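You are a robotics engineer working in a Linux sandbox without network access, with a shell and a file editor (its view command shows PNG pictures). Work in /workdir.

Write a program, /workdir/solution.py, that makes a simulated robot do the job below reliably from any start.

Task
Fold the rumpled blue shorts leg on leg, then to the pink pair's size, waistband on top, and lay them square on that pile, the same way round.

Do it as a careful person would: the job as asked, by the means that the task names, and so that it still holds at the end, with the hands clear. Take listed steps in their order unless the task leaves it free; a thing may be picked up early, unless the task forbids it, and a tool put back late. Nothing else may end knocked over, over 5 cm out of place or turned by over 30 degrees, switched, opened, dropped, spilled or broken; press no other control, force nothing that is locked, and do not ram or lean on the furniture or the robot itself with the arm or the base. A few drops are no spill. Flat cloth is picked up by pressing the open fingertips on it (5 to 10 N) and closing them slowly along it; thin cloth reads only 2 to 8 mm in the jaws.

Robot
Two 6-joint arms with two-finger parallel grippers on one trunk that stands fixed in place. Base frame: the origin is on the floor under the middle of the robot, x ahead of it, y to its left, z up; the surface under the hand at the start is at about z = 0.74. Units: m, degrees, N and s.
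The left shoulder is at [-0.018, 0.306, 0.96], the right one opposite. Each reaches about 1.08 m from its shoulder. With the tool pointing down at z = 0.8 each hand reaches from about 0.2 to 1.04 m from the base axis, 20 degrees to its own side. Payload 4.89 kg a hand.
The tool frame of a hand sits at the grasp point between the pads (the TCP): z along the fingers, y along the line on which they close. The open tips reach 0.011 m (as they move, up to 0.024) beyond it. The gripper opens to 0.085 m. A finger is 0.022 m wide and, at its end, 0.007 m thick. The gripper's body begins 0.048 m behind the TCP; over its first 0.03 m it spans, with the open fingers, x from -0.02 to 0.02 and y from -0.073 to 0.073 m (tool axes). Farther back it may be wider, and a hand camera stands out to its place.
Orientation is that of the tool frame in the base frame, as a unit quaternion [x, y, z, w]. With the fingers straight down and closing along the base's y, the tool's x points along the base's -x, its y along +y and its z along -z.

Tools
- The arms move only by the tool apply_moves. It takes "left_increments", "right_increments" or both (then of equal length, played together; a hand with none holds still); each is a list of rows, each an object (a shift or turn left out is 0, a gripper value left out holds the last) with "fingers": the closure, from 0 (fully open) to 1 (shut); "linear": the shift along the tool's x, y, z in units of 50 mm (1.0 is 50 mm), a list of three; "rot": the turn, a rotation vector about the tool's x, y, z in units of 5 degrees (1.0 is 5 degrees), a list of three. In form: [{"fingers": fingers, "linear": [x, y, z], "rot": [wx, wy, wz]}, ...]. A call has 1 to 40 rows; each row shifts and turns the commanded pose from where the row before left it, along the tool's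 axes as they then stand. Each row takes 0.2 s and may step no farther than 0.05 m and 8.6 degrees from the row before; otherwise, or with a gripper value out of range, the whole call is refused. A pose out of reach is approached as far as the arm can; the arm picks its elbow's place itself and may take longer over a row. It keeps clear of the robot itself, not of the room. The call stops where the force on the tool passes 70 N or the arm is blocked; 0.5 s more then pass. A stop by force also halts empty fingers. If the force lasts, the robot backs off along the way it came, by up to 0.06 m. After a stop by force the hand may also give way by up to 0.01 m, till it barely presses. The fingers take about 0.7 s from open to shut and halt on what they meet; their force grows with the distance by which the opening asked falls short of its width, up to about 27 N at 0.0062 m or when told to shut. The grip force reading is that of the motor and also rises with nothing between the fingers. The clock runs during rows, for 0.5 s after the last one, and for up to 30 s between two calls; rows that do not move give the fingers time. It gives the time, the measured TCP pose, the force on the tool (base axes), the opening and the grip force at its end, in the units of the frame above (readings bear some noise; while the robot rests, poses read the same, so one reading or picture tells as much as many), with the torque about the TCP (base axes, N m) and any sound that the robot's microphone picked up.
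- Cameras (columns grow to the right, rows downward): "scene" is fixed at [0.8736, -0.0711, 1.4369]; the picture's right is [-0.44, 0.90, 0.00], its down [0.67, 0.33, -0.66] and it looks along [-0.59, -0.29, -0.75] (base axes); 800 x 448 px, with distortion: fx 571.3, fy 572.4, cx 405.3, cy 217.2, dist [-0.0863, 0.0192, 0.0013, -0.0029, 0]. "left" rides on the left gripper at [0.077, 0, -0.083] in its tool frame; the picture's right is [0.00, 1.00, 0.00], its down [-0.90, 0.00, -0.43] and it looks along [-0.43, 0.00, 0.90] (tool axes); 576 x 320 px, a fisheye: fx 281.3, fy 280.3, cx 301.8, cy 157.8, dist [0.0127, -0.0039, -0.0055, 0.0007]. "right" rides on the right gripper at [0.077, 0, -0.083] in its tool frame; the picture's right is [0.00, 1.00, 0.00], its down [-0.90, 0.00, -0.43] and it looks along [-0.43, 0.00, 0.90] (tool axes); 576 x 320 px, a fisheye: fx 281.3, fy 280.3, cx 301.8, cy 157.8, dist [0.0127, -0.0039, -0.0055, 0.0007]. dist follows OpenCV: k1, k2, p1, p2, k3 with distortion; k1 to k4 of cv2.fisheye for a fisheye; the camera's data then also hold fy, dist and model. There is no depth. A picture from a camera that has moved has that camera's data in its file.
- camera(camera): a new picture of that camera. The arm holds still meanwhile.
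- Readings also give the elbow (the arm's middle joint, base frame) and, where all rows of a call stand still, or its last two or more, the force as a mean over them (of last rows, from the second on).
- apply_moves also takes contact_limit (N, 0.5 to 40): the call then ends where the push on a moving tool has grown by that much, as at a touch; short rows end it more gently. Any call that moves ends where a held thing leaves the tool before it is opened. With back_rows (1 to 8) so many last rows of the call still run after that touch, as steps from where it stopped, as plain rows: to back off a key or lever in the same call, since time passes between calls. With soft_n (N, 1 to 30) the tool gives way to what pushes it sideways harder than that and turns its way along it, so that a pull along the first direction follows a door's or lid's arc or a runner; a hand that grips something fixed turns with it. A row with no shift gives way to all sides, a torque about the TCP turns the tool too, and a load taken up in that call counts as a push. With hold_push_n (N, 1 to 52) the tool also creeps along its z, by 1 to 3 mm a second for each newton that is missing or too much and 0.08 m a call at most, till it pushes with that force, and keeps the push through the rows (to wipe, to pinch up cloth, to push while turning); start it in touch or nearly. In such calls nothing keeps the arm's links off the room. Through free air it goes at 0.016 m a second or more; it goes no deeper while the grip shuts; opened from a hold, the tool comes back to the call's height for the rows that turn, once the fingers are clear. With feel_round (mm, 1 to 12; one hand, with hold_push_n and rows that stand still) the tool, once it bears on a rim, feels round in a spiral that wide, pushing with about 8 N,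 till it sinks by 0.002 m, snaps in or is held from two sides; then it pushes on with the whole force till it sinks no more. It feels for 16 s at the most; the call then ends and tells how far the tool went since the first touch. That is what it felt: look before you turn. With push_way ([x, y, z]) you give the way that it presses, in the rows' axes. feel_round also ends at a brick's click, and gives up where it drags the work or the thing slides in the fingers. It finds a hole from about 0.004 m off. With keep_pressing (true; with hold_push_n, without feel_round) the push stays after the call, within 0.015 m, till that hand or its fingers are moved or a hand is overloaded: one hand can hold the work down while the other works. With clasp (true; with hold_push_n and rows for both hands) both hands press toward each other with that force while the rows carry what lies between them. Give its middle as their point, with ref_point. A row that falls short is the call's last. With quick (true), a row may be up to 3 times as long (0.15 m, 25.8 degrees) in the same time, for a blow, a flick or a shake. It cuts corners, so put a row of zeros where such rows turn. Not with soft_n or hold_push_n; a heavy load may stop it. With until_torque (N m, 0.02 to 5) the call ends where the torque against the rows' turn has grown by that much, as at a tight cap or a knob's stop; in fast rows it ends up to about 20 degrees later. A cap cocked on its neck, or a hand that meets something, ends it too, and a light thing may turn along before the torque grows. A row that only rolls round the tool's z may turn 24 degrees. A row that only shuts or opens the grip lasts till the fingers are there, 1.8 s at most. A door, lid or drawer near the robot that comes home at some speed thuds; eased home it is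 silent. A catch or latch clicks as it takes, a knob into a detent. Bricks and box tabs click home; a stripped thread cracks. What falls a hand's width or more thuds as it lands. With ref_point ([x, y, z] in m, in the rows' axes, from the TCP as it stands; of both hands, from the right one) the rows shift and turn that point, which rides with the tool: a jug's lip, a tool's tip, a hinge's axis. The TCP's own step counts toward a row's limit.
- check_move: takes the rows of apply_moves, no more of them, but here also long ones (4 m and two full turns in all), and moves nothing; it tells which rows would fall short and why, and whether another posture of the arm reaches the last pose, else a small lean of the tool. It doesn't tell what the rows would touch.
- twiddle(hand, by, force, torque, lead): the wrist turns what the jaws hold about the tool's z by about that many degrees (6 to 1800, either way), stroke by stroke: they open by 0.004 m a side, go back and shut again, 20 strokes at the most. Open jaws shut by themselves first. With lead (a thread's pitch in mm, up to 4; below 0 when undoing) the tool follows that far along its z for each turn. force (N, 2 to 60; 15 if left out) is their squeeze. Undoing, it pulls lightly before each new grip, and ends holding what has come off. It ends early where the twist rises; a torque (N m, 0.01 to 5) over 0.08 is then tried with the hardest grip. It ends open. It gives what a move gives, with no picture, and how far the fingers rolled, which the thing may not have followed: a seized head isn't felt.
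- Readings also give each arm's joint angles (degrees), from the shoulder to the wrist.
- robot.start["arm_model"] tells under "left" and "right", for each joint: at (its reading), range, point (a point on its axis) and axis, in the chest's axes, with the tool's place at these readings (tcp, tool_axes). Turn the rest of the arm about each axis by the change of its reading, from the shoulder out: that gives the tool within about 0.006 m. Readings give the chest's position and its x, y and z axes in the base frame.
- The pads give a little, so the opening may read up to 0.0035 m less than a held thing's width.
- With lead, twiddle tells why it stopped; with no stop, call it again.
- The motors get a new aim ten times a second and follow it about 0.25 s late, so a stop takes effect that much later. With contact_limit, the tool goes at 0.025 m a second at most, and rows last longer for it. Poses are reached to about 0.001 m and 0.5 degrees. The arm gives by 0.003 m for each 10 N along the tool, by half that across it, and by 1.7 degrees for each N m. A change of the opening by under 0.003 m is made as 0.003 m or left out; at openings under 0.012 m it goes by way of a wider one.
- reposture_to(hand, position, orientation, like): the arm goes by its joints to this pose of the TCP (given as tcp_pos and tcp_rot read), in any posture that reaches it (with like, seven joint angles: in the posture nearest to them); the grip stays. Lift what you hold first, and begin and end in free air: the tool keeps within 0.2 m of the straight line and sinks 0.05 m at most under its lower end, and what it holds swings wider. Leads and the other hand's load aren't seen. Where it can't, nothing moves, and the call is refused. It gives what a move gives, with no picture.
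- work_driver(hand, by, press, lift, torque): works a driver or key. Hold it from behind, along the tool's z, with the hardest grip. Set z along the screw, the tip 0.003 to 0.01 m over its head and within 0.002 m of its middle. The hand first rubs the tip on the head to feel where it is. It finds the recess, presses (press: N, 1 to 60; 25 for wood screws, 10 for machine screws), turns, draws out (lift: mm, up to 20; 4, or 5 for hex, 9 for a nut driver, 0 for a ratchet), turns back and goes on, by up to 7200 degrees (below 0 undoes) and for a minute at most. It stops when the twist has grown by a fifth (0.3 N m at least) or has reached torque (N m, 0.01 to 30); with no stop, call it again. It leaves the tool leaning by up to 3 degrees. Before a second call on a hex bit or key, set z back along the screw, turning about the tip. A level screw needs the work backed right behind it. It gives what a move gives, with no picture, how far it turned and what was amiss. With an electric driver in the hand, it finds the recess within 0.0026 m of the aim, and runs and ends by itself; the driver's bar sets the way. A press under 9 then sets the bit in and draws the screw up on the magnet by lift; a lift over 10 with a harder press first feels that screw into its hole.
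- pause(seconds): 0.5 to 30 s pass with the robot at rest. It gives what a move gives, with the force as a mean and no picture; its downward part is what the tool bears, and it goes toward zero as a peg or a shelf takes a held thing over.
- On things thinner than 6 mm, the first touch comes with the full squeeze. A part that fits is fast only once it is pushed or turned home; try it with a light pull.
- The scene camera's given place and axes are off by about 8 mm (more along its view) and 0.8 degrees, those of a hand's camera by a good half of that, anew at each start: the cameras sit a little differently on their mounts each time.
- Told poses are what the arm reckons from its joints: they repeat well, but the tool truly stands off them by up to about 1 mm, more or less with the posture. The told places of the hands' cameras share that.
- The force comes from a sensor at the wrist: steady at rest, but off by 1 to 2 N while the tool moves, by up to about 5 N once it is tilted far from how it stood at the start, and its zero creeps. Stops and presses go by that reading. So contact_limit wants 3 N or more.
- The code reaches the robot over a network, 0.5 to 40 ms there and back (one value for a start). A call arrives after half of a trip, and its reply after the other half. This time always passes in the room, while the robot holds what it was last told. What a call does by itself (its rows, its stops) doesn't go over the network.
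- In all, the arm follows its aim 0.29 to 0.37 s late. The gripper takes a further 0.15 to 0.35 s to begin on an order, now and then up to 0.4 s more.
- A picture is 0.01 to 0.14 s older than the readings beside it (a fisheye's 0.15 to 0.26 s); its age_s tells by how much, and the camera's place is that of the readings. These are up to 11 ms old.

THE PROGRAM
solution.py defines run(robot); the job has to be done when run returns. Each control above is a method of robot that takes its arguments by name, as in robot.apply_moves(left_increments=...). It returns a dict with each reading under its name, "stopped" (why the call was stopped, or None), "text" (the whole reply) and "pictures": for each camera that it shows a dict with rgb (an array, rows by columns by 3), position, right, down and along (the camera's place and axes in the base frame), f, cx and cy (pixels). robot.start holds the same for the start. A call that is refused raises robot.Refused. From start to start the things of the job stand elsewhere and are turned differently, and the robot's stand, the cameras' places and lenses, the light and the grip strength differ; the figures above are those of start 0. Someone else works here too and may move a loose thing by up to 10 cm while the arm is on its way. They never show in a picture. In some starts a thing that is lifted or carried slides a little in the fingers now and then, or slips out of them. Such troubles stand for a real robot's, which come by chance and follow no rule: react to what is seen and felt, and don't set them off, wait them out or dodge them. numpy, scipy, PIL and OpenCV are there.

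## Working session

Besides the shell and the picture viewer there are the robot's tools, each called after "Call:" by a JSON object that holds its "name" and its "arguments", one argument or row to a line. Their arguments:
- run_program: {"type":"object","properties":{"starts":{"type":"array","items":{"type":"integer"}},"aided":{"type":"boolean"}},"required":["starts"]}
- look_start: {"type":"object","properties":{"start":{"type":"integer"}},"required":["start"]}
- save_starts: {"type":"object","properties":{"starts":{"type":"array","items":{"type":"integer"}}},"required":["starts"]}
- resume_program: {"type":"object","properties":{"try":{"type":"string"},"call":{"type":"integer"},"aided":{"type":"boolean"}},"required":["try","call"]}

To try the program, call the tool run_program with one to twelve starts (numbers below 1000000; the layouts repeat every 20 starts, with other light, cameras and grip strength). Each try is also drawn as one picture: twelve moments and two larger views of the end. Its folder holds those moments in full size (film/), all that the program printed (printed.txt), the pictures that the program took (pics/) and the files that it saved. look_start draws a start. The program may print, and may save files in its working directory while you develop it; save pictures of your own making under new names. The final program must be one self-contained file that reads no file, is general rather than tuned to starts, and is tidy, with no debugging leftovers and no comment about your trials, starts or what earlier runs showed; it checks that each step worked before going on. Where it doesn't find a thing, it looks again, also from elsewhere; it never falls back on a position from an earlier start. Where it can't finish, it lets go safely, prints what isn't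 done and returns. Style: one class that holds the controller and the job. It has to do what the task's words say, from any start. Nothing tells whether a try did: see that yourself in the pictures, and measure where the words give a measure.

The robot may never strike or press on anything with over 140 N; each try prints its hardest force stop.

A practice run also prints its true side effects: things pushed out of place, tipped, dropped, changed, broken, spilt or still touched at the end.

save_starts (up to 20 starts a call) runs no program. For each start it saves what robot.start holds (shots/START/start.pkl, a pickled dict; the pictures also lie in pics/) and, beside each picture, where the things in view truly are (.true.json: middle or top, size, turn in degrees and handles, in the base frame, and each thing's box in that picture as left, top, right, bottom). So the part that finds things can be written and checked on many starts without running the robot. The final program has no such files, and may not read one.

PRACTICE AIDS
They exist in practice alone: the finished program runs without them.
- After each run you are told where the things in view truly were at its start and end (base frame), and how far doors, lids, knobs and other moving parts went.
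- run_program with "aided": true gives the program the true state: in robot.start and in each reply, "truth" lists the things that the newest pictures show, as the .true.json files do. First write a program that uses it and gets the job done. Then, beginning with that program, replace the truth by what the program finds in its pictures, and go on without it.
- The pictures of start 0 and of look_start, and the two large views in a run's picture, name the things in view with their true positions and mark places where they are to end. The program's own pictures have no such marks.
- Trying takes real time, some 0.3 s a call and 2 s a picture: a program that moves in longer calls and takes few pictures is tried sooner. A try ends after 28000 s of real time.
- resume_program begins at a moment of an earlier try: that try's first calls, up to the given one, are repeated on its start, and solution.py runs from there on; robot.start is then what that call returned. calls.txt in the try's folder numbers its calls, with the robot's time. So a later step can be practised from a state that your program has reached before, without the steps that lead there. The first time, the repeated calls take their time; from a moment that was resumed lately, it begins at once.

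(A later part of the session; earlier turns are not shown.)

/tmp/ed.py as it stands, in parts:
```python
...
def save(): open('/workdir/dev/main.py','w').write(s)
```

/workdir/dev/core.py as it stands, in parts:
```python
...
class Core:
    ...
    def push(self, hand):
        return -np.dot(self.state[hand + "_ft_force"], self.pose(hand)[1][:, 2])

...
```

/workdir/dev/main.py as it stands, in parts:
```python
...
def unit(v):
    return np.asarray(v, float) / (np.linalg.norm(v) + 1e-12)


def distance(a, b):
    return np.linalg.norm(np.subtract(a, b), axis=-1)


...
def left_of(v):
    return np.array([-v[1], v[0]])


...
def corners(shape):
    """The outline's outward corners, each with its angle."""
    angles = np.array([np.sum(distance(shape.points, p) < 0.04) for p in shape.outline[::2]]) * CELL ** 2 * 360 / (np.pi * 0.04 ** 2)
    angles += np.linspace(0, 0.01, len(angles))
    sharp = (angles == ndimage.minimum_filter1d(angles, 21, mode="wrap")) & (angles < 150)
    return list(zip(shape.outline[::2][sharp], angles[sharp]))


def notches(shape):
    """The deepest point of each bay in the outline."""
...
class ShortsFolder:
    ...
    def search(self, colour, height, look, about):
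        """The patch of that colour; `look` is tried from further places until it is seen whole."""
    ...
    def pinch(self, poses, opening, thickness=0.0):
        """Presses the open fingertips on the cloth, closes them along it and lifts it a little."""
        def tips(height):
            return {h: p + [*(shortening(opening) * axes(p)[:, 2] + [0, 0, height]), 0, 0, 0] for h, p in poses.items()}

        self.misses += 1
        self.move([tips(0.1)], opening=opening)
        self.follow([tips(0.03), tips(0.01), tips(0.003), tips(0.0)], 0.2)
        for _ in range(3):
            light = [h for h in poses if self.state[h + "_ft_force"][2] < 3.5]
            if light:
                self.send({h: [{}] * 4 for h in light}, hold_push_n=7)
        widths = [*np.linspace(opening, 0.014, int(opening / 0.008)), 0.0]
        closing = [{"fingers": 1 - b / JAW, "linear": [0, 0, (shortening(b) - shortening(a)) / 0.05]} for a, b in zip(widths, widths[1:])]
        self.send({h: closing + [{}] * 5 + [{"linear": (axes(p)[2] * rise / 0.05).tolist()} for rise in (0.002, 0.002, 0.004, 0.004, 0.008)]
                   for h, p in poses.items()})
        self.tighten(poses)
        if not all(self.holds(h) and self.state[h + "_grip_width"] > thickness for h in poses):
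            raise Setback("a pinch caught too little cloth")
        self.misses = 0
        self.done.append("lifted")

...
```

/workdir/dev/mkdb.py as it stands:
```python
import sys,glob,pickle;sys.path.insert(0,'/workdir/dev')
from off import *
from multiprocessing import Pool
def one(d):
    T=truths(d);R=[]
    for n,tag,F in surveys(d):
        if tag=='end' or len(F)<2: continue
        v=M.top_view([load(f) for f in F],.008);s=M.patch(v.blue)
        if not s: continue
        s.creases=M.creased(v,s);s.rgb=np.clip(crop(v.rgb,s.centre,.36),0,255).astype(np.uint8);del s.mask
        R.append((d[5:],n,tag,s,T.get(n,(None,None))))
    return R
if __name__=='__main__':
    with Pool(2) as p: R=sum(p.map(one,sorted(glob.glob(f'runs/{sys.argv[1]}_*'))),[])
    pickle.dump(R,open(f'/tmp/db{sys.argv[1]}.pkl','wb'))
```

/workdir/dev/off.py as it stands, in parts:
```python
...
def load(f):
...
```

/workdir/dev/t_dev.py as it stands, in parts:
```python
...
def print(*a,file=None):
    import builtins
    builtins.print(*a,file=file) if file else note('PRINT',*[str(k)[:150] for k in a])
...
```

View /workdir/dev/m1.png

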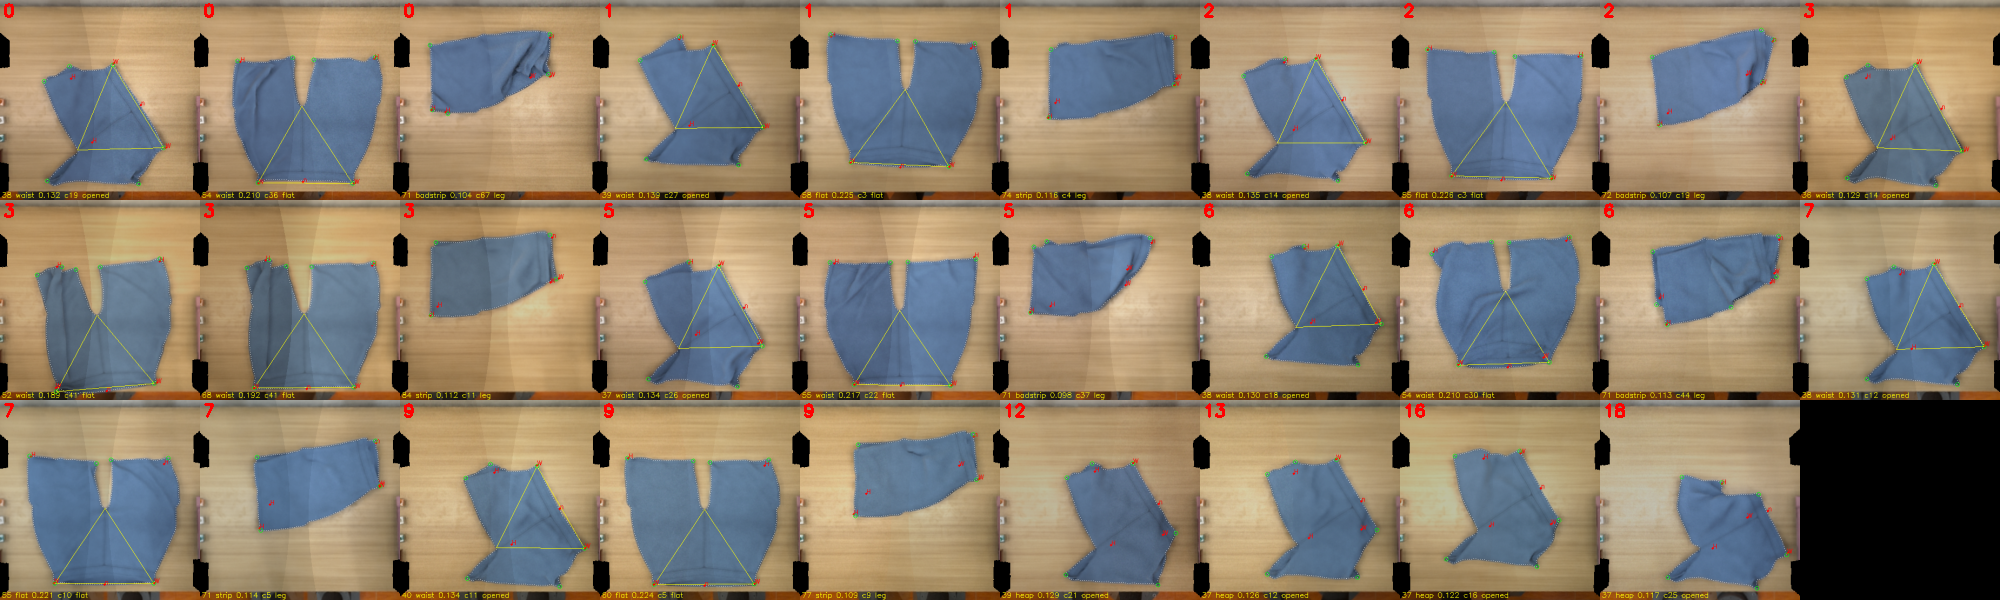

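View /workdir/dev/m2.png

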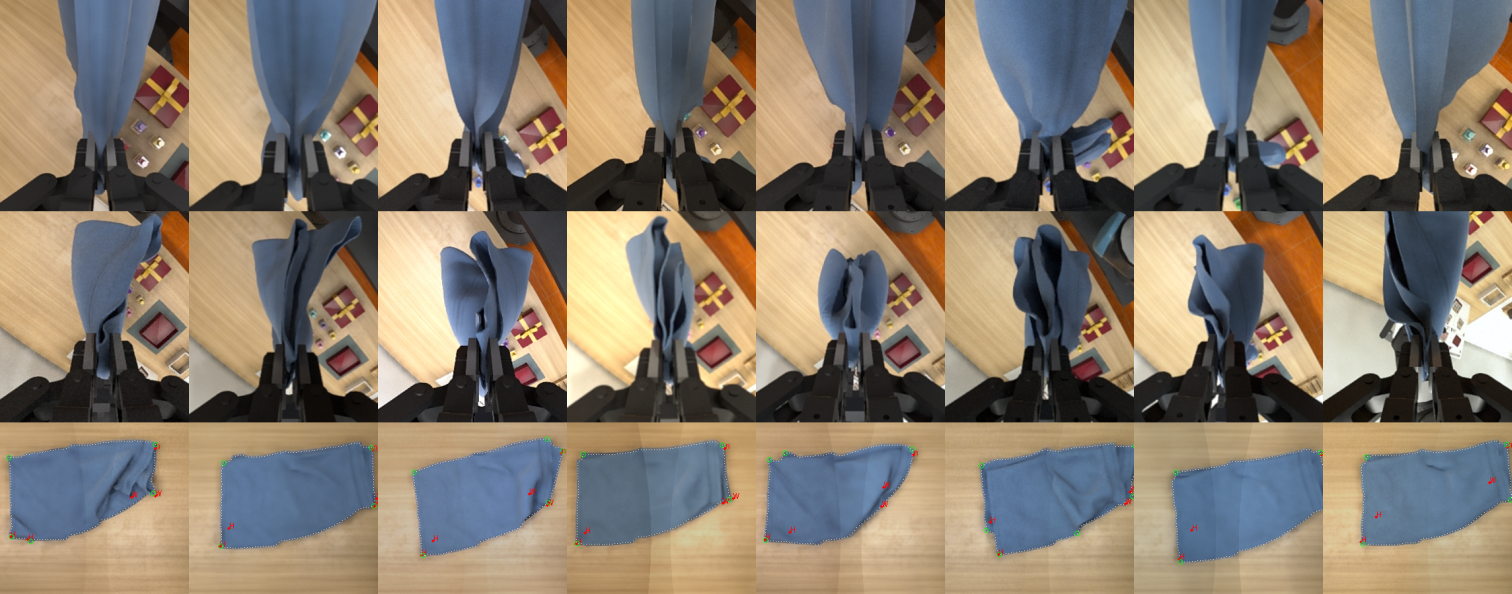

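```bash
cd /workdir
python3 - <<'E'
import glob,re,ast,numpy as np
def T(l):
    m=re.match(r'    T (\[\[.*?\]\]) (\[.*?\])',l)
    return np.array(ast.literal_eval(m[1])+[ast.literal_eval(m[2])]) if m else None
for n in ('032','033'):
 for d in sorted(glob.glob(f'runs/{n}_*')):
    L=open(d+'/log.txt').read().split('\n');o=[];tilt=28
    for i,l in enumerate(L):
        if 'PRINT m3' in l: tilt=int(l.split()[-1])
        m=re.findall(r'\| [lr] (\[.*?\])',l)
        if len(m)==2: hands=np.array([ast.literal_eval(k) for k in m])
        if 'camera=scene' in l:
            t=next((T(k) for k in L[i+1:i+6] if T(k) is not None),None)
            if t is None: continue
            u=hands[0,:2]-hands[1,:2];u/=np.linalg.norm(u);f=np.array([u[1],-u[0]])
            o.append(' '.join('(%d %d %d)'%(1000*(p[:2]-hands[0,:2])@u,1000*(p[:2]-hands[0,:2])@f,1000*p[2]-740) for p in t[:2]))
    if o: print(d[5:].replace('_start','.'),tilt,' | '.join(o[-2:]))
for n in ('030','031'):
 for d in sorted(glob.glob(f'runs/{n}_*')):
    for l in open(d+'/log.txt'):
        if T(l) is not None: t=T(l);top=l.split('top')[1].split()[0]
        if 'STATE leg' in l: s=t
        if 'PACKET' in l: print(d[5:],l.split()[2],'strip HH %.0f WW %.0f packet HH %.0f WW %.0f'%tuple(1000*np.linalg.norm((k[a]-k[a+1])[:2]) for k in(s,t) for a in (0,2)),'z',(t[:,2]*1000-772).round(),top)
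E
```

```text
032.20 28 (31 -30 61) (34 -2 51) | (28 -166 12) (44 -143 1)
032.21 28 (51 -12 73) (37 -61 54) | (60 -106 1) (43 -171 9)
032.23 28 (34 -1 64) (39 -52 53) | (53 -73 1) (45 -173 7)
032.25 28 (48 -59 81) (14 -12 58) | (46 -187 3) (16 -167 2)
032.26 28 (45 22 55) (32 -23 41) | (59 -133 1) (40 -180 11)
032.27 28 (41 19 68) (35 -26 58) | (51 -97 1) (46 -164 7)
032.36 28 (38 -17 64) (37 -54 55) | (55 -67 1) (49 -154 5)
033.0 57 (-86 -48 51) (-96 39 38)
033.1 50 (-49 21 58) (-52 -22 35)
033.2 43 (-57 -2 56) (-41 -46 47)
033.3 50 (-44 5 55) (-36 -72 56)
033.5 50 (-41 -58 52) (-48 62 44)
033.6 43 (10 3 66) (-53 -15 50)
033.7 43 (-26 22 68) (-32 -29 52)
033.9 57 (-85 20 54) (-82 -47 43)
030_start1 1.87 strip HH 80 WW 25 packet HH 41 WW 56 z [36.  1. 22. -9.  9.] 0.82
030_start11 1.07 strip HH 34 WW 8 packet HH 16 WW 26 z [16. 18. 21. -4. 16.] 0.807
030_start14 0.80 strip HH 47 WW 56 packet HH 41 WW 20 z [ 20.  -1.  32. -12.  19.] 0.809
030_start17 0.66 strip HH 80 WW 43 packet HH 50 WW 60 z [24. 12. 13. -2. 27.] 0.807
030_start5 2.27 strip HH 98 WW 11 packet HH 57 WW 23 z [16. 13. 28. -4. 11.] 0.812
030_start9 1.09 strip HH 33 WW 8 packet HH 26 WW 33 z [13. 16. 23. -4. 18.] 0.806
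031_start20 0.56 strip HH 50 WW 56 packet HH 41 WW 43 z [16.  2. 30.  4. 21.] 0.815
031_start20 1.44 strip HH 50 WW 56 packet HH 42 WW 44 z [15.  0. 30.  4. 21.] 0.815
031_start33 0.93 strip HH 20 WW 19 packet HH 35 WW 20 z [ 2.  1.  7. 33. 21.] 0.815
```

```bash
cd /workdir
awk '/\[17[7-9]|\[18[0-9]/{p=1} p' runs/031_start20/log.txt | cut -c1-210 | grep -v PRINT | head -24; grep -E 'seen pile|# pile' runs/031_start20/log.txt; for s in 5 11; do grep -E 'seen pile|PACKET' runs/030_start$s/log.txt | cut -c1-120; done; ls runs/031_start20/pics | tail -4; cat dev/off.py | head -40
```

```text
[177 t=360 r=1985] left=3 right=3 | l [0.418, -0.411, 0.909] F[-0.2, 0.2, 0.0] w50.0 g0 | r [0.416, -0.619, 0.907] F[0.8, -0.2, 1.5] w50.3 g0
    T [[0.595, -0.648, 0.788], [0.563, -0.674, 0.774], [0.65, -0.563, 0.802], [0.671, -0.525, 0.776]] [0.66, -0.388, 0.793] 0.3 top 0.815 [[0.595, -0.659, 0.78], [0.657, -0.376, 0.781], [0.405, -0.375, 0.79], [
[178 t=362 r=1987] left=10 quick=True | l [0.446, 0.3, 1.163] F[0.1, 0.0, -0.8] w85.3 g0
    T [[0.595, -0.648, 0.788], [0.563, -0.674, 0.774], [0.65, -0.563, 0.802], [0.671, -0.525, 0.776]] [0.66, -0.388, 0.793] 0.3 top 0.815 [[0.595, -0.659, 0.78], [0.657, -0.376, 0.781], [0.405, -0.375, 0.79], [
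[179 t=365 r=1989] right=10 quick=True | r [0.577, -0.446, 1.14] F[-0.1, -0.9, 1.0] w85.3 g0
    T [[0.595, -0.648, 0.788], [0.563, -0.674, 0.774], [0.65, -0.563, 0.802], [0.671, -0.525, 0.776]] [0.66, -0.388, 0.793] 0.3 top 0.815 [[0.595, -0.659, 0.78], [0.657, -0.376, 0.781], [0.405, -0.375, 0.79], [
[180 t=366 r=1989] seconds=0.5
    T [[0.595, -0.648, 0.788], [0.563, -0.674, 0.774], [0.65, -0.563, 0.802], [0.671, -0.525, 0.776]] [0.66, -0.388, 0.793] 0.3 top 0.815 [[0.595, -0.659, 0.78], [0.657, -0.376, 0.781], [0.405, -0.375, 0.79], [
[181] camera camera=right
    T [[0.595, -0.648, 0.788], [0.563, -0.674, 0.774], [0.65, -0.563, 0.802], [0.671, -0.525, 0.776]] [0.66, -0.388, 0.793] 0.3 top 0.815 [[0.595, -0.659, 0.78], [0.657, -0.376, 0.781], [0.405, -0.375, 0.79], [
  # PACKET 0.56 near,left,far,right [-0. -4.  7.  8.] size [0.275 0.305] apart 0.0055 creases 25 t 366.0
[182 t=368 r=1992] right=8 quick=True | r [0.514, -0.313, 0.881] F[0.6, -1.5, 1.6] w85.3 g0
    T [[0.595, -0.648, 0.788], [0.563, -0.674, 0.774], [0.65, -0.563, 0.802], [0.671, -0.525, 0.776]] [0.66, -0.388, 0.793] 0.3 top 0.815 [[0.595, -0.659, 0.78], [0.657, -0.376, 0.781], [0.405, -0.375, 0.79], [
[183 t=370 r=1993] right=4 | r [0.516, -0.313, 0.763] F[0.2, -1.9, 0.7] w85.3 g0
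    T [[0.595, -0.648, 0.788], [0.563, -0.674, 0.774], [0.65, -0.563, 0.802], [0.671, -0.525, 0.776]] [0.66, -0.388, 0.793] 0.3 top 0.815 [[0.595, -0.659, 0.78], [0.657, -0.376, 0.781], [0.405, -0.375, 0.79], [
[184 t=375 r=2016] right=24 | r [0.514, -0.598, 0.764] F[0.2, 2.8, 0.9] w85.3 g1
    T [[0.591, -0.904, 0.787], [0.558, -0.93, 0.772], [0.646, -0.82, 0.802], [0.668, -0.782, 0.776]] [0.657, -0.644, 0.793] 0.3 top 0.815 [[0.59, -0.916, 0.779], [0.655, -0.632, 0.781], [0.402, -0.63, 0.79], [0
[185 t=377 r=2018] right=6 | r [0.513, -0.541, 0.911] F[0.5, -1.5, 0.0] w85.3 g0
    T [[0.591, -0.904, 0.787], [0.558, -0.93, 0.772], [0.646, -0.82, 0.802], [0.668, -0.782, 0.776]] [0.657, -0.644, 0.793] 0.3 top 0.815 [[0.59, -0.916, 0.779], [0.655, -0.632, 0.781], [0.402, -0.63, 0.79], [0
[186 t=380 r=2019] right=8 quick=True | r [0.574, -0.69, 1.14] F[-0.1, -1.1, 0.9] w85.3 g0
    T [[0.591, -0.904, 0.787], [0.558, -0.93, 0.772], [0.646, -0.82, 0.802], [0.668, -0.782, 0.776]] [0.657, -0.644, 0.793] 0.3 top 0.815 [[0.59, -0.916, 0.779], [0.655, -0.632, 0.781], [0.402, -0.63, 0.79], [0
[187 t=380 r=2019] seconds=0.5
    T [[0.591, -0.904, 0.787], [0.558, -0.93, 0.772], [0.646, -0.82, 0.802], [0.668, -0.782, 0.776]] [0.657, -0.644, 0.793] 0.3 top 0.815 [[0.59, -0.916, 0.779], [0.655, -0.632, 0.781], [0.402, -0.63, 0.79], [0
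[188] camera camera=right
  # seen pile [ 0.522 -0.758] [0.268 0.3  ] -0.0
  # pile [ 0.522 -0.758] [0.268 0.3  ] -0.0 room [-0.224  0.462 -0.175  0.856]
  # seen pile [ 0.522 -0.76 ] [0.268 0.3  ] -0.0
  # seen pile [ 0.5248 -0.5172] [0.268 0.301] -0.7
  # seen pile [ 0.57 -0.71] [0.268 0.304] -0.0
  # seen pile [ 0.569 -0.71 ] [0.27 0.3 ] -0.0
  # seen pile [ 0.573 -0.468] [0.27  0.304] -0.0
  # PACKET 2.27 near,left,far,right [ 2.  2. 34. -8.] size [0.306 0.298] apart 0.0108 creases 18 t 311.8
  # seen pile [ 0.5709 -0.6589] [0.268 0.299] 0.6
  # seen pile [ 0.5708 -0.6589] [0.268 0.299] 0.6
  # seen pile [ 0.573 -0.458] [0.266 0.3  ] -0.0
  # PACKET 1.07 near,left,far,right [-0. -2. 16.  0.] size [0.282 0.298] apart 0.0066 creases 11 t 375.0
216_right.json
216_right.png
223_right.json
223_right.png
"""offline: load run pictures as main.py picture objects"""
import sys,json,glob,re,ast,cv2,numpy as np
sys.path.insert(0,'/workdir/dev')
import main as M
from types import SimpleNamespace as NS
from scipy.spatial.transform import Rotation as Rot
def mounts(d):
    for l in open(d+'/log.txt'):
        if l.startswith("  # {'left'"): return {h:np.array(v)/1000 for h,v in ast.literal_eval(l[4:]).items()}
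    return {h:np.zeros(7) for h in M.HANDS}
def load(f):
    p=NS(**json.load(open(f[:-4]+'.json')));p.rgb=cv2.imread(f)[:,:,::-1].copy()
    m=mounts(f.split('/pics')[0])['left' if 'left' in f else 'right']
    told=np.column_stack([p.right,p.down,p.along])
    C=np.array([[0,-.9,-.43],[1,0,0],[0,-.43,.9]]);C/=np.linalg.norm(C,axis=0)
    R=told@C.T;tip=np.array(p.position)-R@M.CAMERA
    _,_,z,w=Rot.from_matrix(R*[-1,1,-1]).as_quat()
    pose=np.array([*tip,2*M.heading((w,z)),*M.unit(R[:2,2])*np.degrees(np.arccos(min(-R[2,2],1)))])
    p.axes=told;p.position=np.array(p.position);p.free=M.past_fingers(p,pose)
    return M.trued(p,np.r_[m,0][:7])
def pics(d): return [f for f in sorted(glob.glob(d+'/pics/*.png')) if 'scene' not in f and '/000_' not in f]
def crop(a,c,r):
    i=((np.array(c)-M.GRID[0,0])/M.CELL).round().astype(int);n=int(r/M.CELL)
    a=np.pad(a,[(300,300),(300,300)]+[(0,0)]*(a.ndim-2))
    return a[i[0]+300-n:i[0]+300+n,i[1]+300-n:i[1]+300+n][::-1,::-1]
PILES={0:(.522,-.766),1:(.422,-.566),4:(.422,-.566),17:(.422,-.566),2:(.472,-.566),3:(.522,-.666),5:(.572,-.716),6:(.422,-.366),7:(.622,-.466),8:(.622,-.466),9:(.572,-.416),10:(.572,-.416),11:(.572,-.666),12:(.522,-.466),15:(.522,-.466),13:(.472,-.416),14:(.422,-.616),16:(.422,-.666),18:(.722,-.466),19:(.472,-.666)}
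def pile(d): return np.array(PILES[int(d.split('start')[1].split('_')[0])%20])
def surveys(d):
    """(call number, tag, files) for each shown view"""
    P=pics(d);calls=[int(l[1:l.index(']')]) for l in open(d+'/log.txt') if '] camera' in l and 'scene' not in l]
    F=dict(zip(calls,P))
    for f in sorted(glob.glob(d+'/v*.png')):
        n=int(f.split('/v')[-1][:3]);yield n,f.split('_')[-1][:-4],[F[k] for k in (n-1,n) if k in F]
def truths(d):
    T={};n=0
    for l in open(d+'/log.txt'):
        if l.startswith('['): n=int(re.match(r'\[(\d+)',l)[1])
        if l.startswith('    T'):
            m=re.match(r'    T (\[\[.*?\]\]) (\[.*?\]) (\S+) top (\S+)',l);T[n]=(np.array(eval(m[1])+[eval(m[2])]),float(m[4]))
    return T
```

```bash
cd /workdir
python3 dev/mkdb.py 033; cat > dev/cdb.py <<'E'
import sys,pickle,glob;sys.path.insert(0,'/workdir/dev')
from off import *
S=[]
for f in sorted(glob.glob('/tmp/db*.pkl')):
    R=pickle.load(open(f,'rb'))
    for d,c,tag,s,(t,top) in R:
        if t is None: continue
        s.rgb=cv2.resize(s.rgb,(180,180),interpolation=cv2.INTER_AREA) if hasattr(s,'rgb') else None
        s.points=s.points.astype(np.float32);s.cs=M.corners(s);s.ns=list(M.notches(s));s.t=t;s.id=(d,c,tag)
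        if hasattr(s,'mask'): del s.mask
        S.append(s)
pickle.dump(S,open('/tmp/all.pkl','wb'));print(len(S))
E
python3 dev/cdb.py; cat > /tmp/a.py <<'E'
import sys,pickle;sys.path.insert(0,'/workdir/dev')
from off import *
from main import *
S=pickle.load(open('/tmp/all.pkl','rb'))
C=[]
for k,s in enumerate(S):
    if 'strip' in s.id[2]: continue
    for ((a,aa),(b,ab)),cr in product(combinations(s.cs,2),s.ns):
        L=distance(a,b)
        if not .26<L<.42: continue
        m,ac=(a+b)/2,unit(a-b);dn=left_of(ac)*np.sign(left_of(ac)@(cr-m))
        bul=distance(np.linspace(a,b,12)[:,None],s.outline).min(1).max()
        W=s.t[2:4,:2];e=min(max(distance(W[0],a),distance(W[1],b)),max(distance(W[1],a),distance(W[0],b)))
        beh=-((s.outline-m)@dn).min();ln=((s.outline-m)@dn).max()
        C.append((k,e,L,(cr-m)@dn,abs((cr-m)@ac),bul,max(aa,ab),min(aa,ab),s.area,beh,ln))
C=np.array(C);np.save('/tmp/C.npy',C)
def ev(Lmin,Lmax,d0,d1,off,bul,amax,area,beh=1,show=0):
    m=(C[:,2]>Lmin)&(C[:,2]<Lmax)&(C[:,3]>d0)&(C[:,3]<d1)&(C[:,4]<off)&(C[:,5]<bul)&(C[:,6]<amax)&(C[:,8]>area)&(C[:,9]<beh)
    print([len(set(C[m&q,0])) for q in (C[:,1]<.02,(C[:,1]>=.02)&(C[:,1]<.045),(C[:,1]>=.045)&(C[:,1]<.08),C[:,1]>=.08)])
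    return m
m0=ev(.317,.393,.247,.313,.08,.035,126,.125)
ev(0,1,0,1,1,1,200,0)
m=ev(.29,.393,.24,.32,.08,.035,145,.118)
np.set_printoptions(precision=3,suppress=True,linewidth=150)
for r in C[m&~m0][np.argsort(C[m&~m0][:,1])]: print(S[int(r[0])].id[0].replace('_start','.'),*['%d'%(x*1000) if x<1 else '%d'%x for x in r[1:]])
E
python3 /tmp/a.py
```

```text
459
[115, 11, 0, 1]
[135, 32, 44, 320]
[123, 21, 16, 7]
031.28 6 370 244 17 9 126 89 145 11 400
031.25 7 369 246 8 19 101 95 149 21 417
031.28 8 368 244 15 11 119 85 158 11 434
031.28 11 359 261 24 15 136 94 192 19 443
031.21 16 326 269 17 5 127 102 182 0 468
031.28 17 354 250 2 28 143 87 213 30 446
031.21 17 342 263 18 14 126 115 208 15 465
030.4 17 336 274 6 4 129 107 170 6 461
031.28 24 321 264 5 15 127 127 132 17 410
026.23 32 298 249 16 9 121 118 190 0 473
033.16 33 290 280 31 3 135 105 122 1 435
026.33 35 354 243 1 15 133 123 210 0 434
032.28 36 322 278 35 5 132 105 129 6 430
031.21 37 314 273 25 7 115 102 127 3 421
030.14 39 316 246 31 21 124 118 156 23 469
026.23 40 312 256 27 9 120 93 161 10 447
026.33 40 340 241 6 11 123 108 156 0 416
026.23 41 290 242 13 8 117 116 172 0 453
033.12 48 303 281 41 3 125 104 128 1 428
025.5 48 312 268 25 7 129 113 148 8 427
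031.25 49 308 281 34 2 138 108 130 3 428
026.27 52 298 284 28 6 127 117 131 8 431
026.23 53 311 284 42 2 135 106 131 3 432
030.10 53 324 275 42 5 132 108 129 6 415
031.26 55 303 279 40 5 128 101 133 3 425
031.26 55 300 280 40 5 128 105 133 2 425
026.27 55 309 283 38 3 132 106 131 4 429
026.23 55 298 244 28 9 120 114 186 0 444
026.27 56 300 284 32 3 120 77 129 1 433
033.13 58 300 282 48 3 127 107 126 3 432
032.22 60 294 277 50 1 130 103 126 1 434
031.27 62 302 291 32 2 132 105 131 3 426
025.1 62 340 241 50 19 118 105 122 21 425
031.38 64 301 265 2 10 100 98 169 11 447
031.26 323 324 262 27 12 142 116 168 14 587
026.26 357 298 252 10 18 127 112 140 20 542
026.21 364 356 243 17 15 142 95 156 17 558
030.15 372 361 244 12 30 107 103 159 48 551
030.15 372 315 270 4 29 107 101 159 1 583
030.13 373 363 244 25 19 108 93 157 25 563
026.27 421 315 255 36 13 135 112 176 15 577
```

```bash
cd /workdir && cat > /tmp/b.py <<'E'
import sys,pickle;sys.path.insert(0,'/workdir/dev')
from off import *
from main import *
from collections import Counter,defaultdict
S=pickle.load(open('/tmp/all.pkl','rb'))
def waist(s):
    for ((a,aa),(b,ab)),cr in product(combinations(s.cs,2),s.ns):
        L=distance(a,b)
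        if not .285<L<.395: continue
        m,ac=(a+b)/2,unit(a-b);dn=left_of(ac)*np.sign(left_of(ac)@(cr-m))
        if .235<(cr-m)@dn<.32 and abs((cr-m)@ac)<.08 and distance(np.linspace(a,b,12)[:,None],s.outline).min(1).max()<.035 and max(aa,ab)<145 and s.area>.115 and ((s.outline-m)@dn).max()<.51: return L
# what was gripped, and what followed
T=defaultdict(Counter);rows=[]
for s,n in zip(S,S[1:]):
    if s.id[0]!=n.id[0]: continue
    L=open('runs/'+s.id[0]+'/log.txt').read();i=L.index(f'[{s.id[1]}] camera');j=L.index(f'[{n.id[1]}] camera');seg=L[i:j]
    m=re.search(r'hold_push_n=7.*',seg)
    if not m or 'Setback' in seg or 'strip' in s.id[2]+n.id[2]: continue
    l=seg[m.end():].split('\n');l=[k for k in l if k.startswith('[') and 'hold_push' not in k][0]
    P=[np.array(eval(k))[:2] for k in re.findall(r'\| [lr] (\[.*?\])',l)]
    def lab(p):
        d=distance(s.t[:4,:2],p);k=d.argmin();return (k,'HHWW'[k] if d[k]<.045 else 'hhww'[k] if d[k]<.085 else 'x')
    ls=[lab(p) for p in P];key=''.join(sorted(k[1] for k in ls))
    if key.upper() in('HW','WH'):
        ks=sorted(k[0] for k in ls);tt=re.search(r'taut ([\d.]+)',seg);key+='d' if tt and float(tt[1])>.5 else 's'
    if s.id[1]<30: key='first'
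    w=waist(n);res='W' if w and w>.335 else 'w' if w else 'hh' if all(min(distance(c[0],n.t[k,:2]) for c in n.cs)<.035 for k in (0,1)) else 'dg' if any(all(min(distance(c[0],n.t[k,:2]) for c in n.cs)<.035 for k in pr) and distance(n.t[pr[0]],n.t[pr[1]])>.0 for pr in DIAG) else '-' if (DIAG:=1) else 0 if False else None
    T[key][res]+=1
E
sed -i 's/^# what was gripped.*/t=[s for s in S if s.id[2]=="flat"][0].t;DIAG=[(h,w) for h in (0,1) for w in (2,3) if distance(t[h],t[w])>.55]/; s/ else .-. if (DIAG:=1).*/ else "-"/' /tmp/b.py; cat >> /tmp/b.py <<'E'
for k in sorted(T,key=lambda k:-sum(T[k].values())): print(k,dict(T[k]))
E
python3 /tmp/b.py
```

```text
WW {'W': 59, 'hh': 4, 'w': 6, '-': 1}
first {'W': 22, '-': 8, 'dg': 1, 'w': 19}
HH {'W': 30, 'hh': 7, 'w': 5, '-': 4, 'dg': 1}
Hx {'W': 2, 'dg': 6, '-': 8, 'w': 1, 'hh': 16}
Wx {'W': 1, 'hh': 9, 'dg': 6, '-': 5, 'w': 1}
HWs {'-': 4, 'hh': 12, 'dg': 1, 'w': 3, 'W': 2}
HWd {'-': 4, 'hh': 7, 'dg': 1}
Hh {'hh': 3, 'W': 5}
xx {'dg': 2, '-': 1, 'hh': 3}
x {'-': 3, 'hh': 1}
Ww {'w': 2, 'hh': 1, '-': 1}
Hws {'hh': 2, 'dg': 1}
hx {'-': 1, 'dg': 1, 'hh': 1}
Whs {'hh': 1}
w {'-': 1}
Whd {'hh': 1}
Hwd {'-': 1}
wx {'-': 1}
```

```bash
cd /workdir && sed -n '1,/return L$/p' /tmp/b.py > /tmp/c.py && cat >> /tmp/c.py <<'E'
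ims=[];Q=[]
for k,s in enumerate(S):
    if s.id[1]<30 or 'strip' in s.id[2] or waist(s): continue
    if S[k-1].id[0]==s.id[0] and distance(S[k-1].t,s.t).max()<.03: continue
    L=open('runs/'+s.id[0]+'/log.txt').read();L=L[:L.index(f'[{s.id[1]}] camera')]
    l=[x for x in L.split('\n') if x.startswith('[') and '|' in x][-2]
    s.held=[np.array(eval(x))[:2] for x in re.findall(r'\| [lr] (\[.*?\])',l)]
    def lab(p):
        d=distance(s.t[:4,:2],p);k=d.argmin();return k if d[k]<.04 else -1
    s.lab=[lab(c) for c,_ in s.cs];Q.append(s)
pickle.dump(Q,open('/tmp/Q.pkl','wb'));print(len(Q),sum(0 in s.lab and 1 in s.lab for s in Q))
for s in Q:
    if not(0 in s.lab and 1 in s.lab): continue
    im=s.rgb[...,::-1].copy() if s.rgb is not None else np.zeros((180,180,3),np.uint8);px=lambda p:tuple((90-(p[:2]-s.centre)/.004).astype(int)[::-1].tolist())
    for (c,a),l in zip(s.cs,s.lab): cv2.circle(im,px(c),3,(0,0,255) if l in(0,1) else (255,255,255) if l>1 else (0,255,0),-1)
    for h in s.held: cv2.drawMarker(im,px(h),(0,0,0),0,6)
    ims.append(cv2.resize(im,(150,150),interpolation=cv2.INTER_AREA))
ims+=[ims[0]*0]*(-len(ims)%13)
cv2.imwrite('dev/m1.png',np.vstack([np.hstack(ims[i:i+13]) for i in range(0,len(ims),13)]))
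E
python3 /tmp/c.py
```

```text
165 91
```

View /workdir/dev/m1.png

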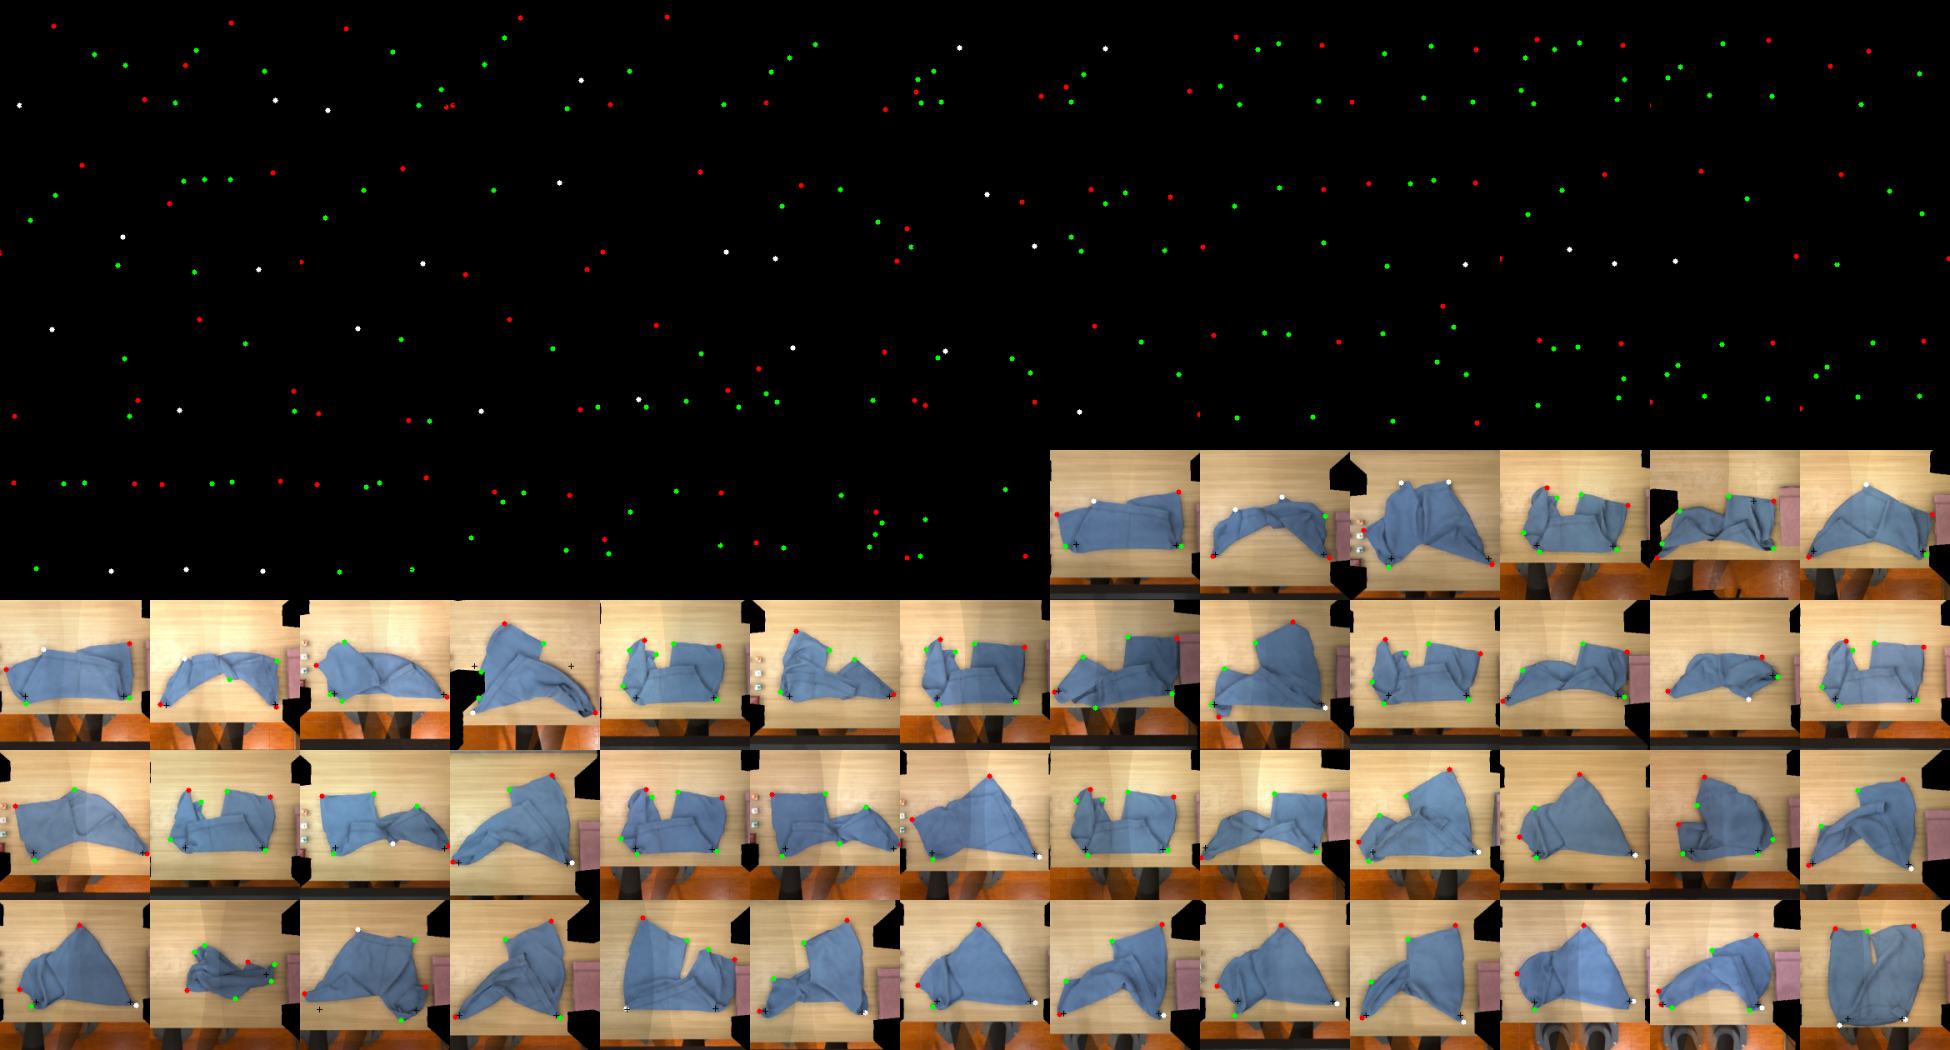

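```bash
cd /workdir && cp /tmp/c.py dev/qdb.py && cat > dev/fitpair.py <<'E'
import sys,pickle;sys.path.insert(0,'/workdir/dev')
from off import *
from main import *
Q=pickle.load(open('/tmp/Q.pkl','rb'))
names='dist aside ang r1 r2 bay arc ncorn rad notch wig amax radmin'.split()
D=[]
for s in Q:
    X=[];y=[];N=len(s.outline);idx=[int(distance(s.outline,c).argmin()) for c,_ in s.cs];nidx=[int(distance(s.outline,c).argmin()) for c in s.ns]
    hull=cv2.convexHull(s.outline.astype(np.float32));dep=np.array([cv2.pointPolygonTest(hull,tuple(map(float,p)),True) for p in s.outline])
    for i,j in combinations(range(len(s.cs)),2):
        (a,aa),(b,ab)=s.cs[i],s.cs[j]
        if distance(a,b)<.22: continue
        n=left_of(unit(b-a));n*=np.sign((s.centre-a)@n)
        arcs=[np.arange(idx[i],idx[j]),np.arange(idx[j],idx[i]+N)%N];arc=min(arcs,key=len)
        P=s.outline[arc];r=sum(any(distance(p,h)<.07 for h in s.held) for p in(a,b)) if len(s.held)==2 else 0
        al=distance(P[::5][1:],P[::5][:-1]).sum()
        X.append([distance(a,b),(s.centre-a)@n,(max(aa,95)+max(ab,95))/300,.1*(r==1),.1*(r==2),dep[arc].max(),al,.05*sum(k in arc[1:] for k in idx),distance(a,s.centre)+distance(b,s.centre),.1*any(k in arc for k in nidx),al-distance(a,b),max(aa,ab)/300,min(distance(a,s.centre),distance(b,s.centre))])
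        l={s.lab[i],s.lab[j]};y.append(1 if l in({0,1},{2,3}) else 0)
    if sum(y): D.append((np.array(X),np.array(y)))
def fit(cols,Dt):
    def f(w):
        return .004*w@w-sum(np.log((e:=np.exp((X[:,cols]-X[:,cols].mean(0))@w))@y/e.sum()) for X,y in Dt)
    return optimize.minimize(f,np.zeros(len(cols)))
def acc(cols,w,Dt): return sum(y[np.argmax(X[:,cols]@w)] for X,y in Dt)
print(len(D),'current',acc([0,1,2,4],[1,.8,-.9,-10],D),'old',acc([0,2,4],[1,-.9,-10],D))
cols=[]
for _ in range(6):
    r,c=min(((fit(cols+[c],D),c) for c in range(len(names)) if c not in cols),key=lambda k:k[0].fun);cols.append(c)
    print({names[c]:round(float(w),1) for c,w in zip(cols,r.x)},round(r.fun,1),acc(cols,r.x,D))
E
python3 dev/fitpair.py
```

```text
105 current 61 old 41
{'rad': 17.0} 186.3 44
{'rad': 13.8, 'bay': 17.5} 162.2 52
{'rad': 16.1, 'bay': 20.2, 'r2': -18.0} 149.2 60
{'rad': 19.0, 'bay': 17.8, 'r2': -29.9, 'r1': -14.2} 139.3 62
{'rad': 16.8, 'bay': 16.7, 'r2': -32.1, 'r1': -15.0, 'ang': -7.9} 132.8 73
{'rad': 14.5, 'bay': 14.9, 'r2': -28.5, 'r1': -16.0, 'ang': -8.7, 'ncorn': 9.4} 129.3 75
```

```bash
cd /workdir && cat >> dev/fitpair.py <<'E'
cols=[0,1,2,3,4,5];r=fit(cols,D);print({names[c]:round(float(w),1) for c,w in zip(cols,r.x)},round(r.fun,1),acc(cols,r.x,D))
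cols=[8,2,3,4,9];r=fit(cols,D);print({names[c]:round(float(w),1) for c,w in zip(cols,r.x)},round(r.fun,1),acc(cols,r.x,D))
cols=[8,2,3,4,10];r=fit(cols,D);print({names[c]:round(float(w),1) for c,w in zip(cols,r.x)},round(r.fun,1),acc(cols,r.x,D))
for w in ([1,.8,-.6,-1,-2,1],[1,.8,-.9,-1,-2,1],[1,1,-.6,-1,-2,1]): print(w,acc([0,1,2,3,4,5],w,D))
S=[s for s in pickle.load(open('/tmp/all.pkl','rb')) if s.id[1]<30]
from collections import Counter
def feats(s,p):
    (a,aa),(b,ab)=p;N=len(s.outline);i,j=sorted(int(distance(s.outline,c).argmin()) for c in(a,b));arc=min([np.arange(i,j),np.arange(j,i+N)%N],key=len)
    hull=cv2.convexHull(s.outline.astype(np.float32));dep=max(cv2.pointPolygonTest(hull,tuple(map(float,p)),True) for p in s.outline[arc])
    return np.array([distance(a,b),abs((s.centre-a)@left_of(unit(b-a))),(max(aa,95)+max(ab,95))/300,dep,distance(a,s.centre)+distance(b,s.centre)])
F=[np.array([feats(s,p) for p in combinations(s.cs,2) if distance(p[0][0],p[1][0])>.22]) for s in S]
for w in([0,0,-.47,1,1],[1,.8,-.6,1,0],[1,1,-.6,1,0],[0,.3,-.47,1,1]): print(w,sum(np.argmax(f@w)==np.argmax(f@[1,.8,-.9,0,0]) for f in F),len(F))
print(acc([1,2,3,4,5,8],[.3,-.47,-.9,-1.9,1,1],D))
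E
python3 dev/fitpair.py | tail -11
```

```text
{'dist': 13.0, 'aside': 11.2, 'ang': -8.6, 'r1': -13.8, 'r2': -30.9, 'bay': 15.2} 133.5 72
{'rad': 17.4, 'ang': -8.4, 'r1': -15.5, 'r2': -30.4, 'notch': 12.5} 139.5 74
{'rad': 19.7, 'ang': -9.7, 'r1': -19.9, 'r2': -30.0, 'wig': 5.4} 141.3 67
[1, 0.8, -0.6, -1, -2, 1] 70
[1, 0.8, -0.9, -1, -2, 1] 66
[1, 1, -0.6, -1, -2, 1] 67
[0, 0, -0.47, 1, 1] 30 66
[1, 0.8, -0.6, 1, 0] 49 66
[1, 1, -0.6, 1, 0] 57 66
[0, 0.3, -0.47, 1, 1] 54 66
70
```

```bash
cd /workdir && cat > /tmp/d.py <<'E'
import sys,pickle;sys.path.insert(0,'/workdir/dev')
from off import *
from main import *
Q=pickle.load(open('/tmp/Q.pkl','rb'));S=[s for s in pickle.load(open('/tmp/all.pkl','rb')) if s.id[1]<30]
def F(s):
    X=[];y=[]
    for i,j in combinations(range(len(s.cs)),2):
        (a,aa),(b,ab)=s.cs[i],s.cs[j]
        if distance(a,b)<.22: continue
        held=getattr(s,'held',[]);r=sum(any(distance(p,h)<.07 for h in held) for p in(a,b)) if len(held)==2 else 0
        gap=distance(np.linspace(a,b,12)[:,None],s.points[::7]).min(1).max()
        X.append([distance(a,b),abs((s.centre-a)@left_of(unit(b-a))),max(aa,95)+max(ab,95),r,gap])
        y.append(hasattr(s,'lab') and {s.lab[i],s.lab[j]} in({0,1},{2,3}))
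    return np.array(X),np.array(y)
D=[d for d in map(F,Q) if d[1].any()];G=[F(s)[0] for s in S]
for w in product([1],[.8,1],[-.002,-.003],[-.06,-.11],[0,.8,1.4]): print(w,sum(y[np.argmax(X@w)] for X,y in D),sum(np.argmax(X@w)==np.argmax(X@[1,.8,-.003,0,0]) for X in G),end=' | ')
E
python3 /tmp/d.py
```

```text
(1, 0.8, -0.002, -0.06, 0) 62 66 | (1, 0.8, -0.002, -0.06, 0.8) 55 66 | (1, 0.8, -0.002, -0.06, 1.4) 50 66 | (1, 0.8, -0.002, -0.11, 0) 67 66 | (1, 0.8, -0.002, -0.11, 0.8) 65 66 | (1, 0.8, -0.002, -0.11, 1.4) 58 66 | (1, 0.8, -0.003, -0.06, 0) 60 66 | (1, 0.8, -0.003, -0.06, 0.8) 58 66 | (1, 0.8, -0.003, -0.06, 1.4) 48 66 | (1, 0.8, -0.003, -0.11, 0) 66 66 | (1, 0.8, -0.003, -0.11, 0.8) 61 66 | (1, 0.8, -0.003, -0.11, 1.4) 56 66 | (1, 1, -0.002, -0.06, 0) 59 66 | (1, 1, -0.002, -0.06, 0.8) 52 66 | (1, 1, -0.002, -0.06, 1.4) 47 66 | (1, 1, -0.002, -0.11, 0) 70 66 | (1, 1, -0.002, -0.11, 0.8) 62 66 | (1, 1, -0.002, -0.11, 1.4) 54 66 | (1, 1, -0.003, -0.06, 0) 59 66 | (1, 1, -0.003, -0.06, 0.8) 51 66 | (1, 1, -0.003, -0.06, 1.4) 47 66 | (1, 1, -0.003, -0.11, 0) 68 66 | (1, 1, -0.003, -0.11, 0.8) 59 66 | (1, 1, -0.003, -0.11, 1.4) 53 66 | 
```

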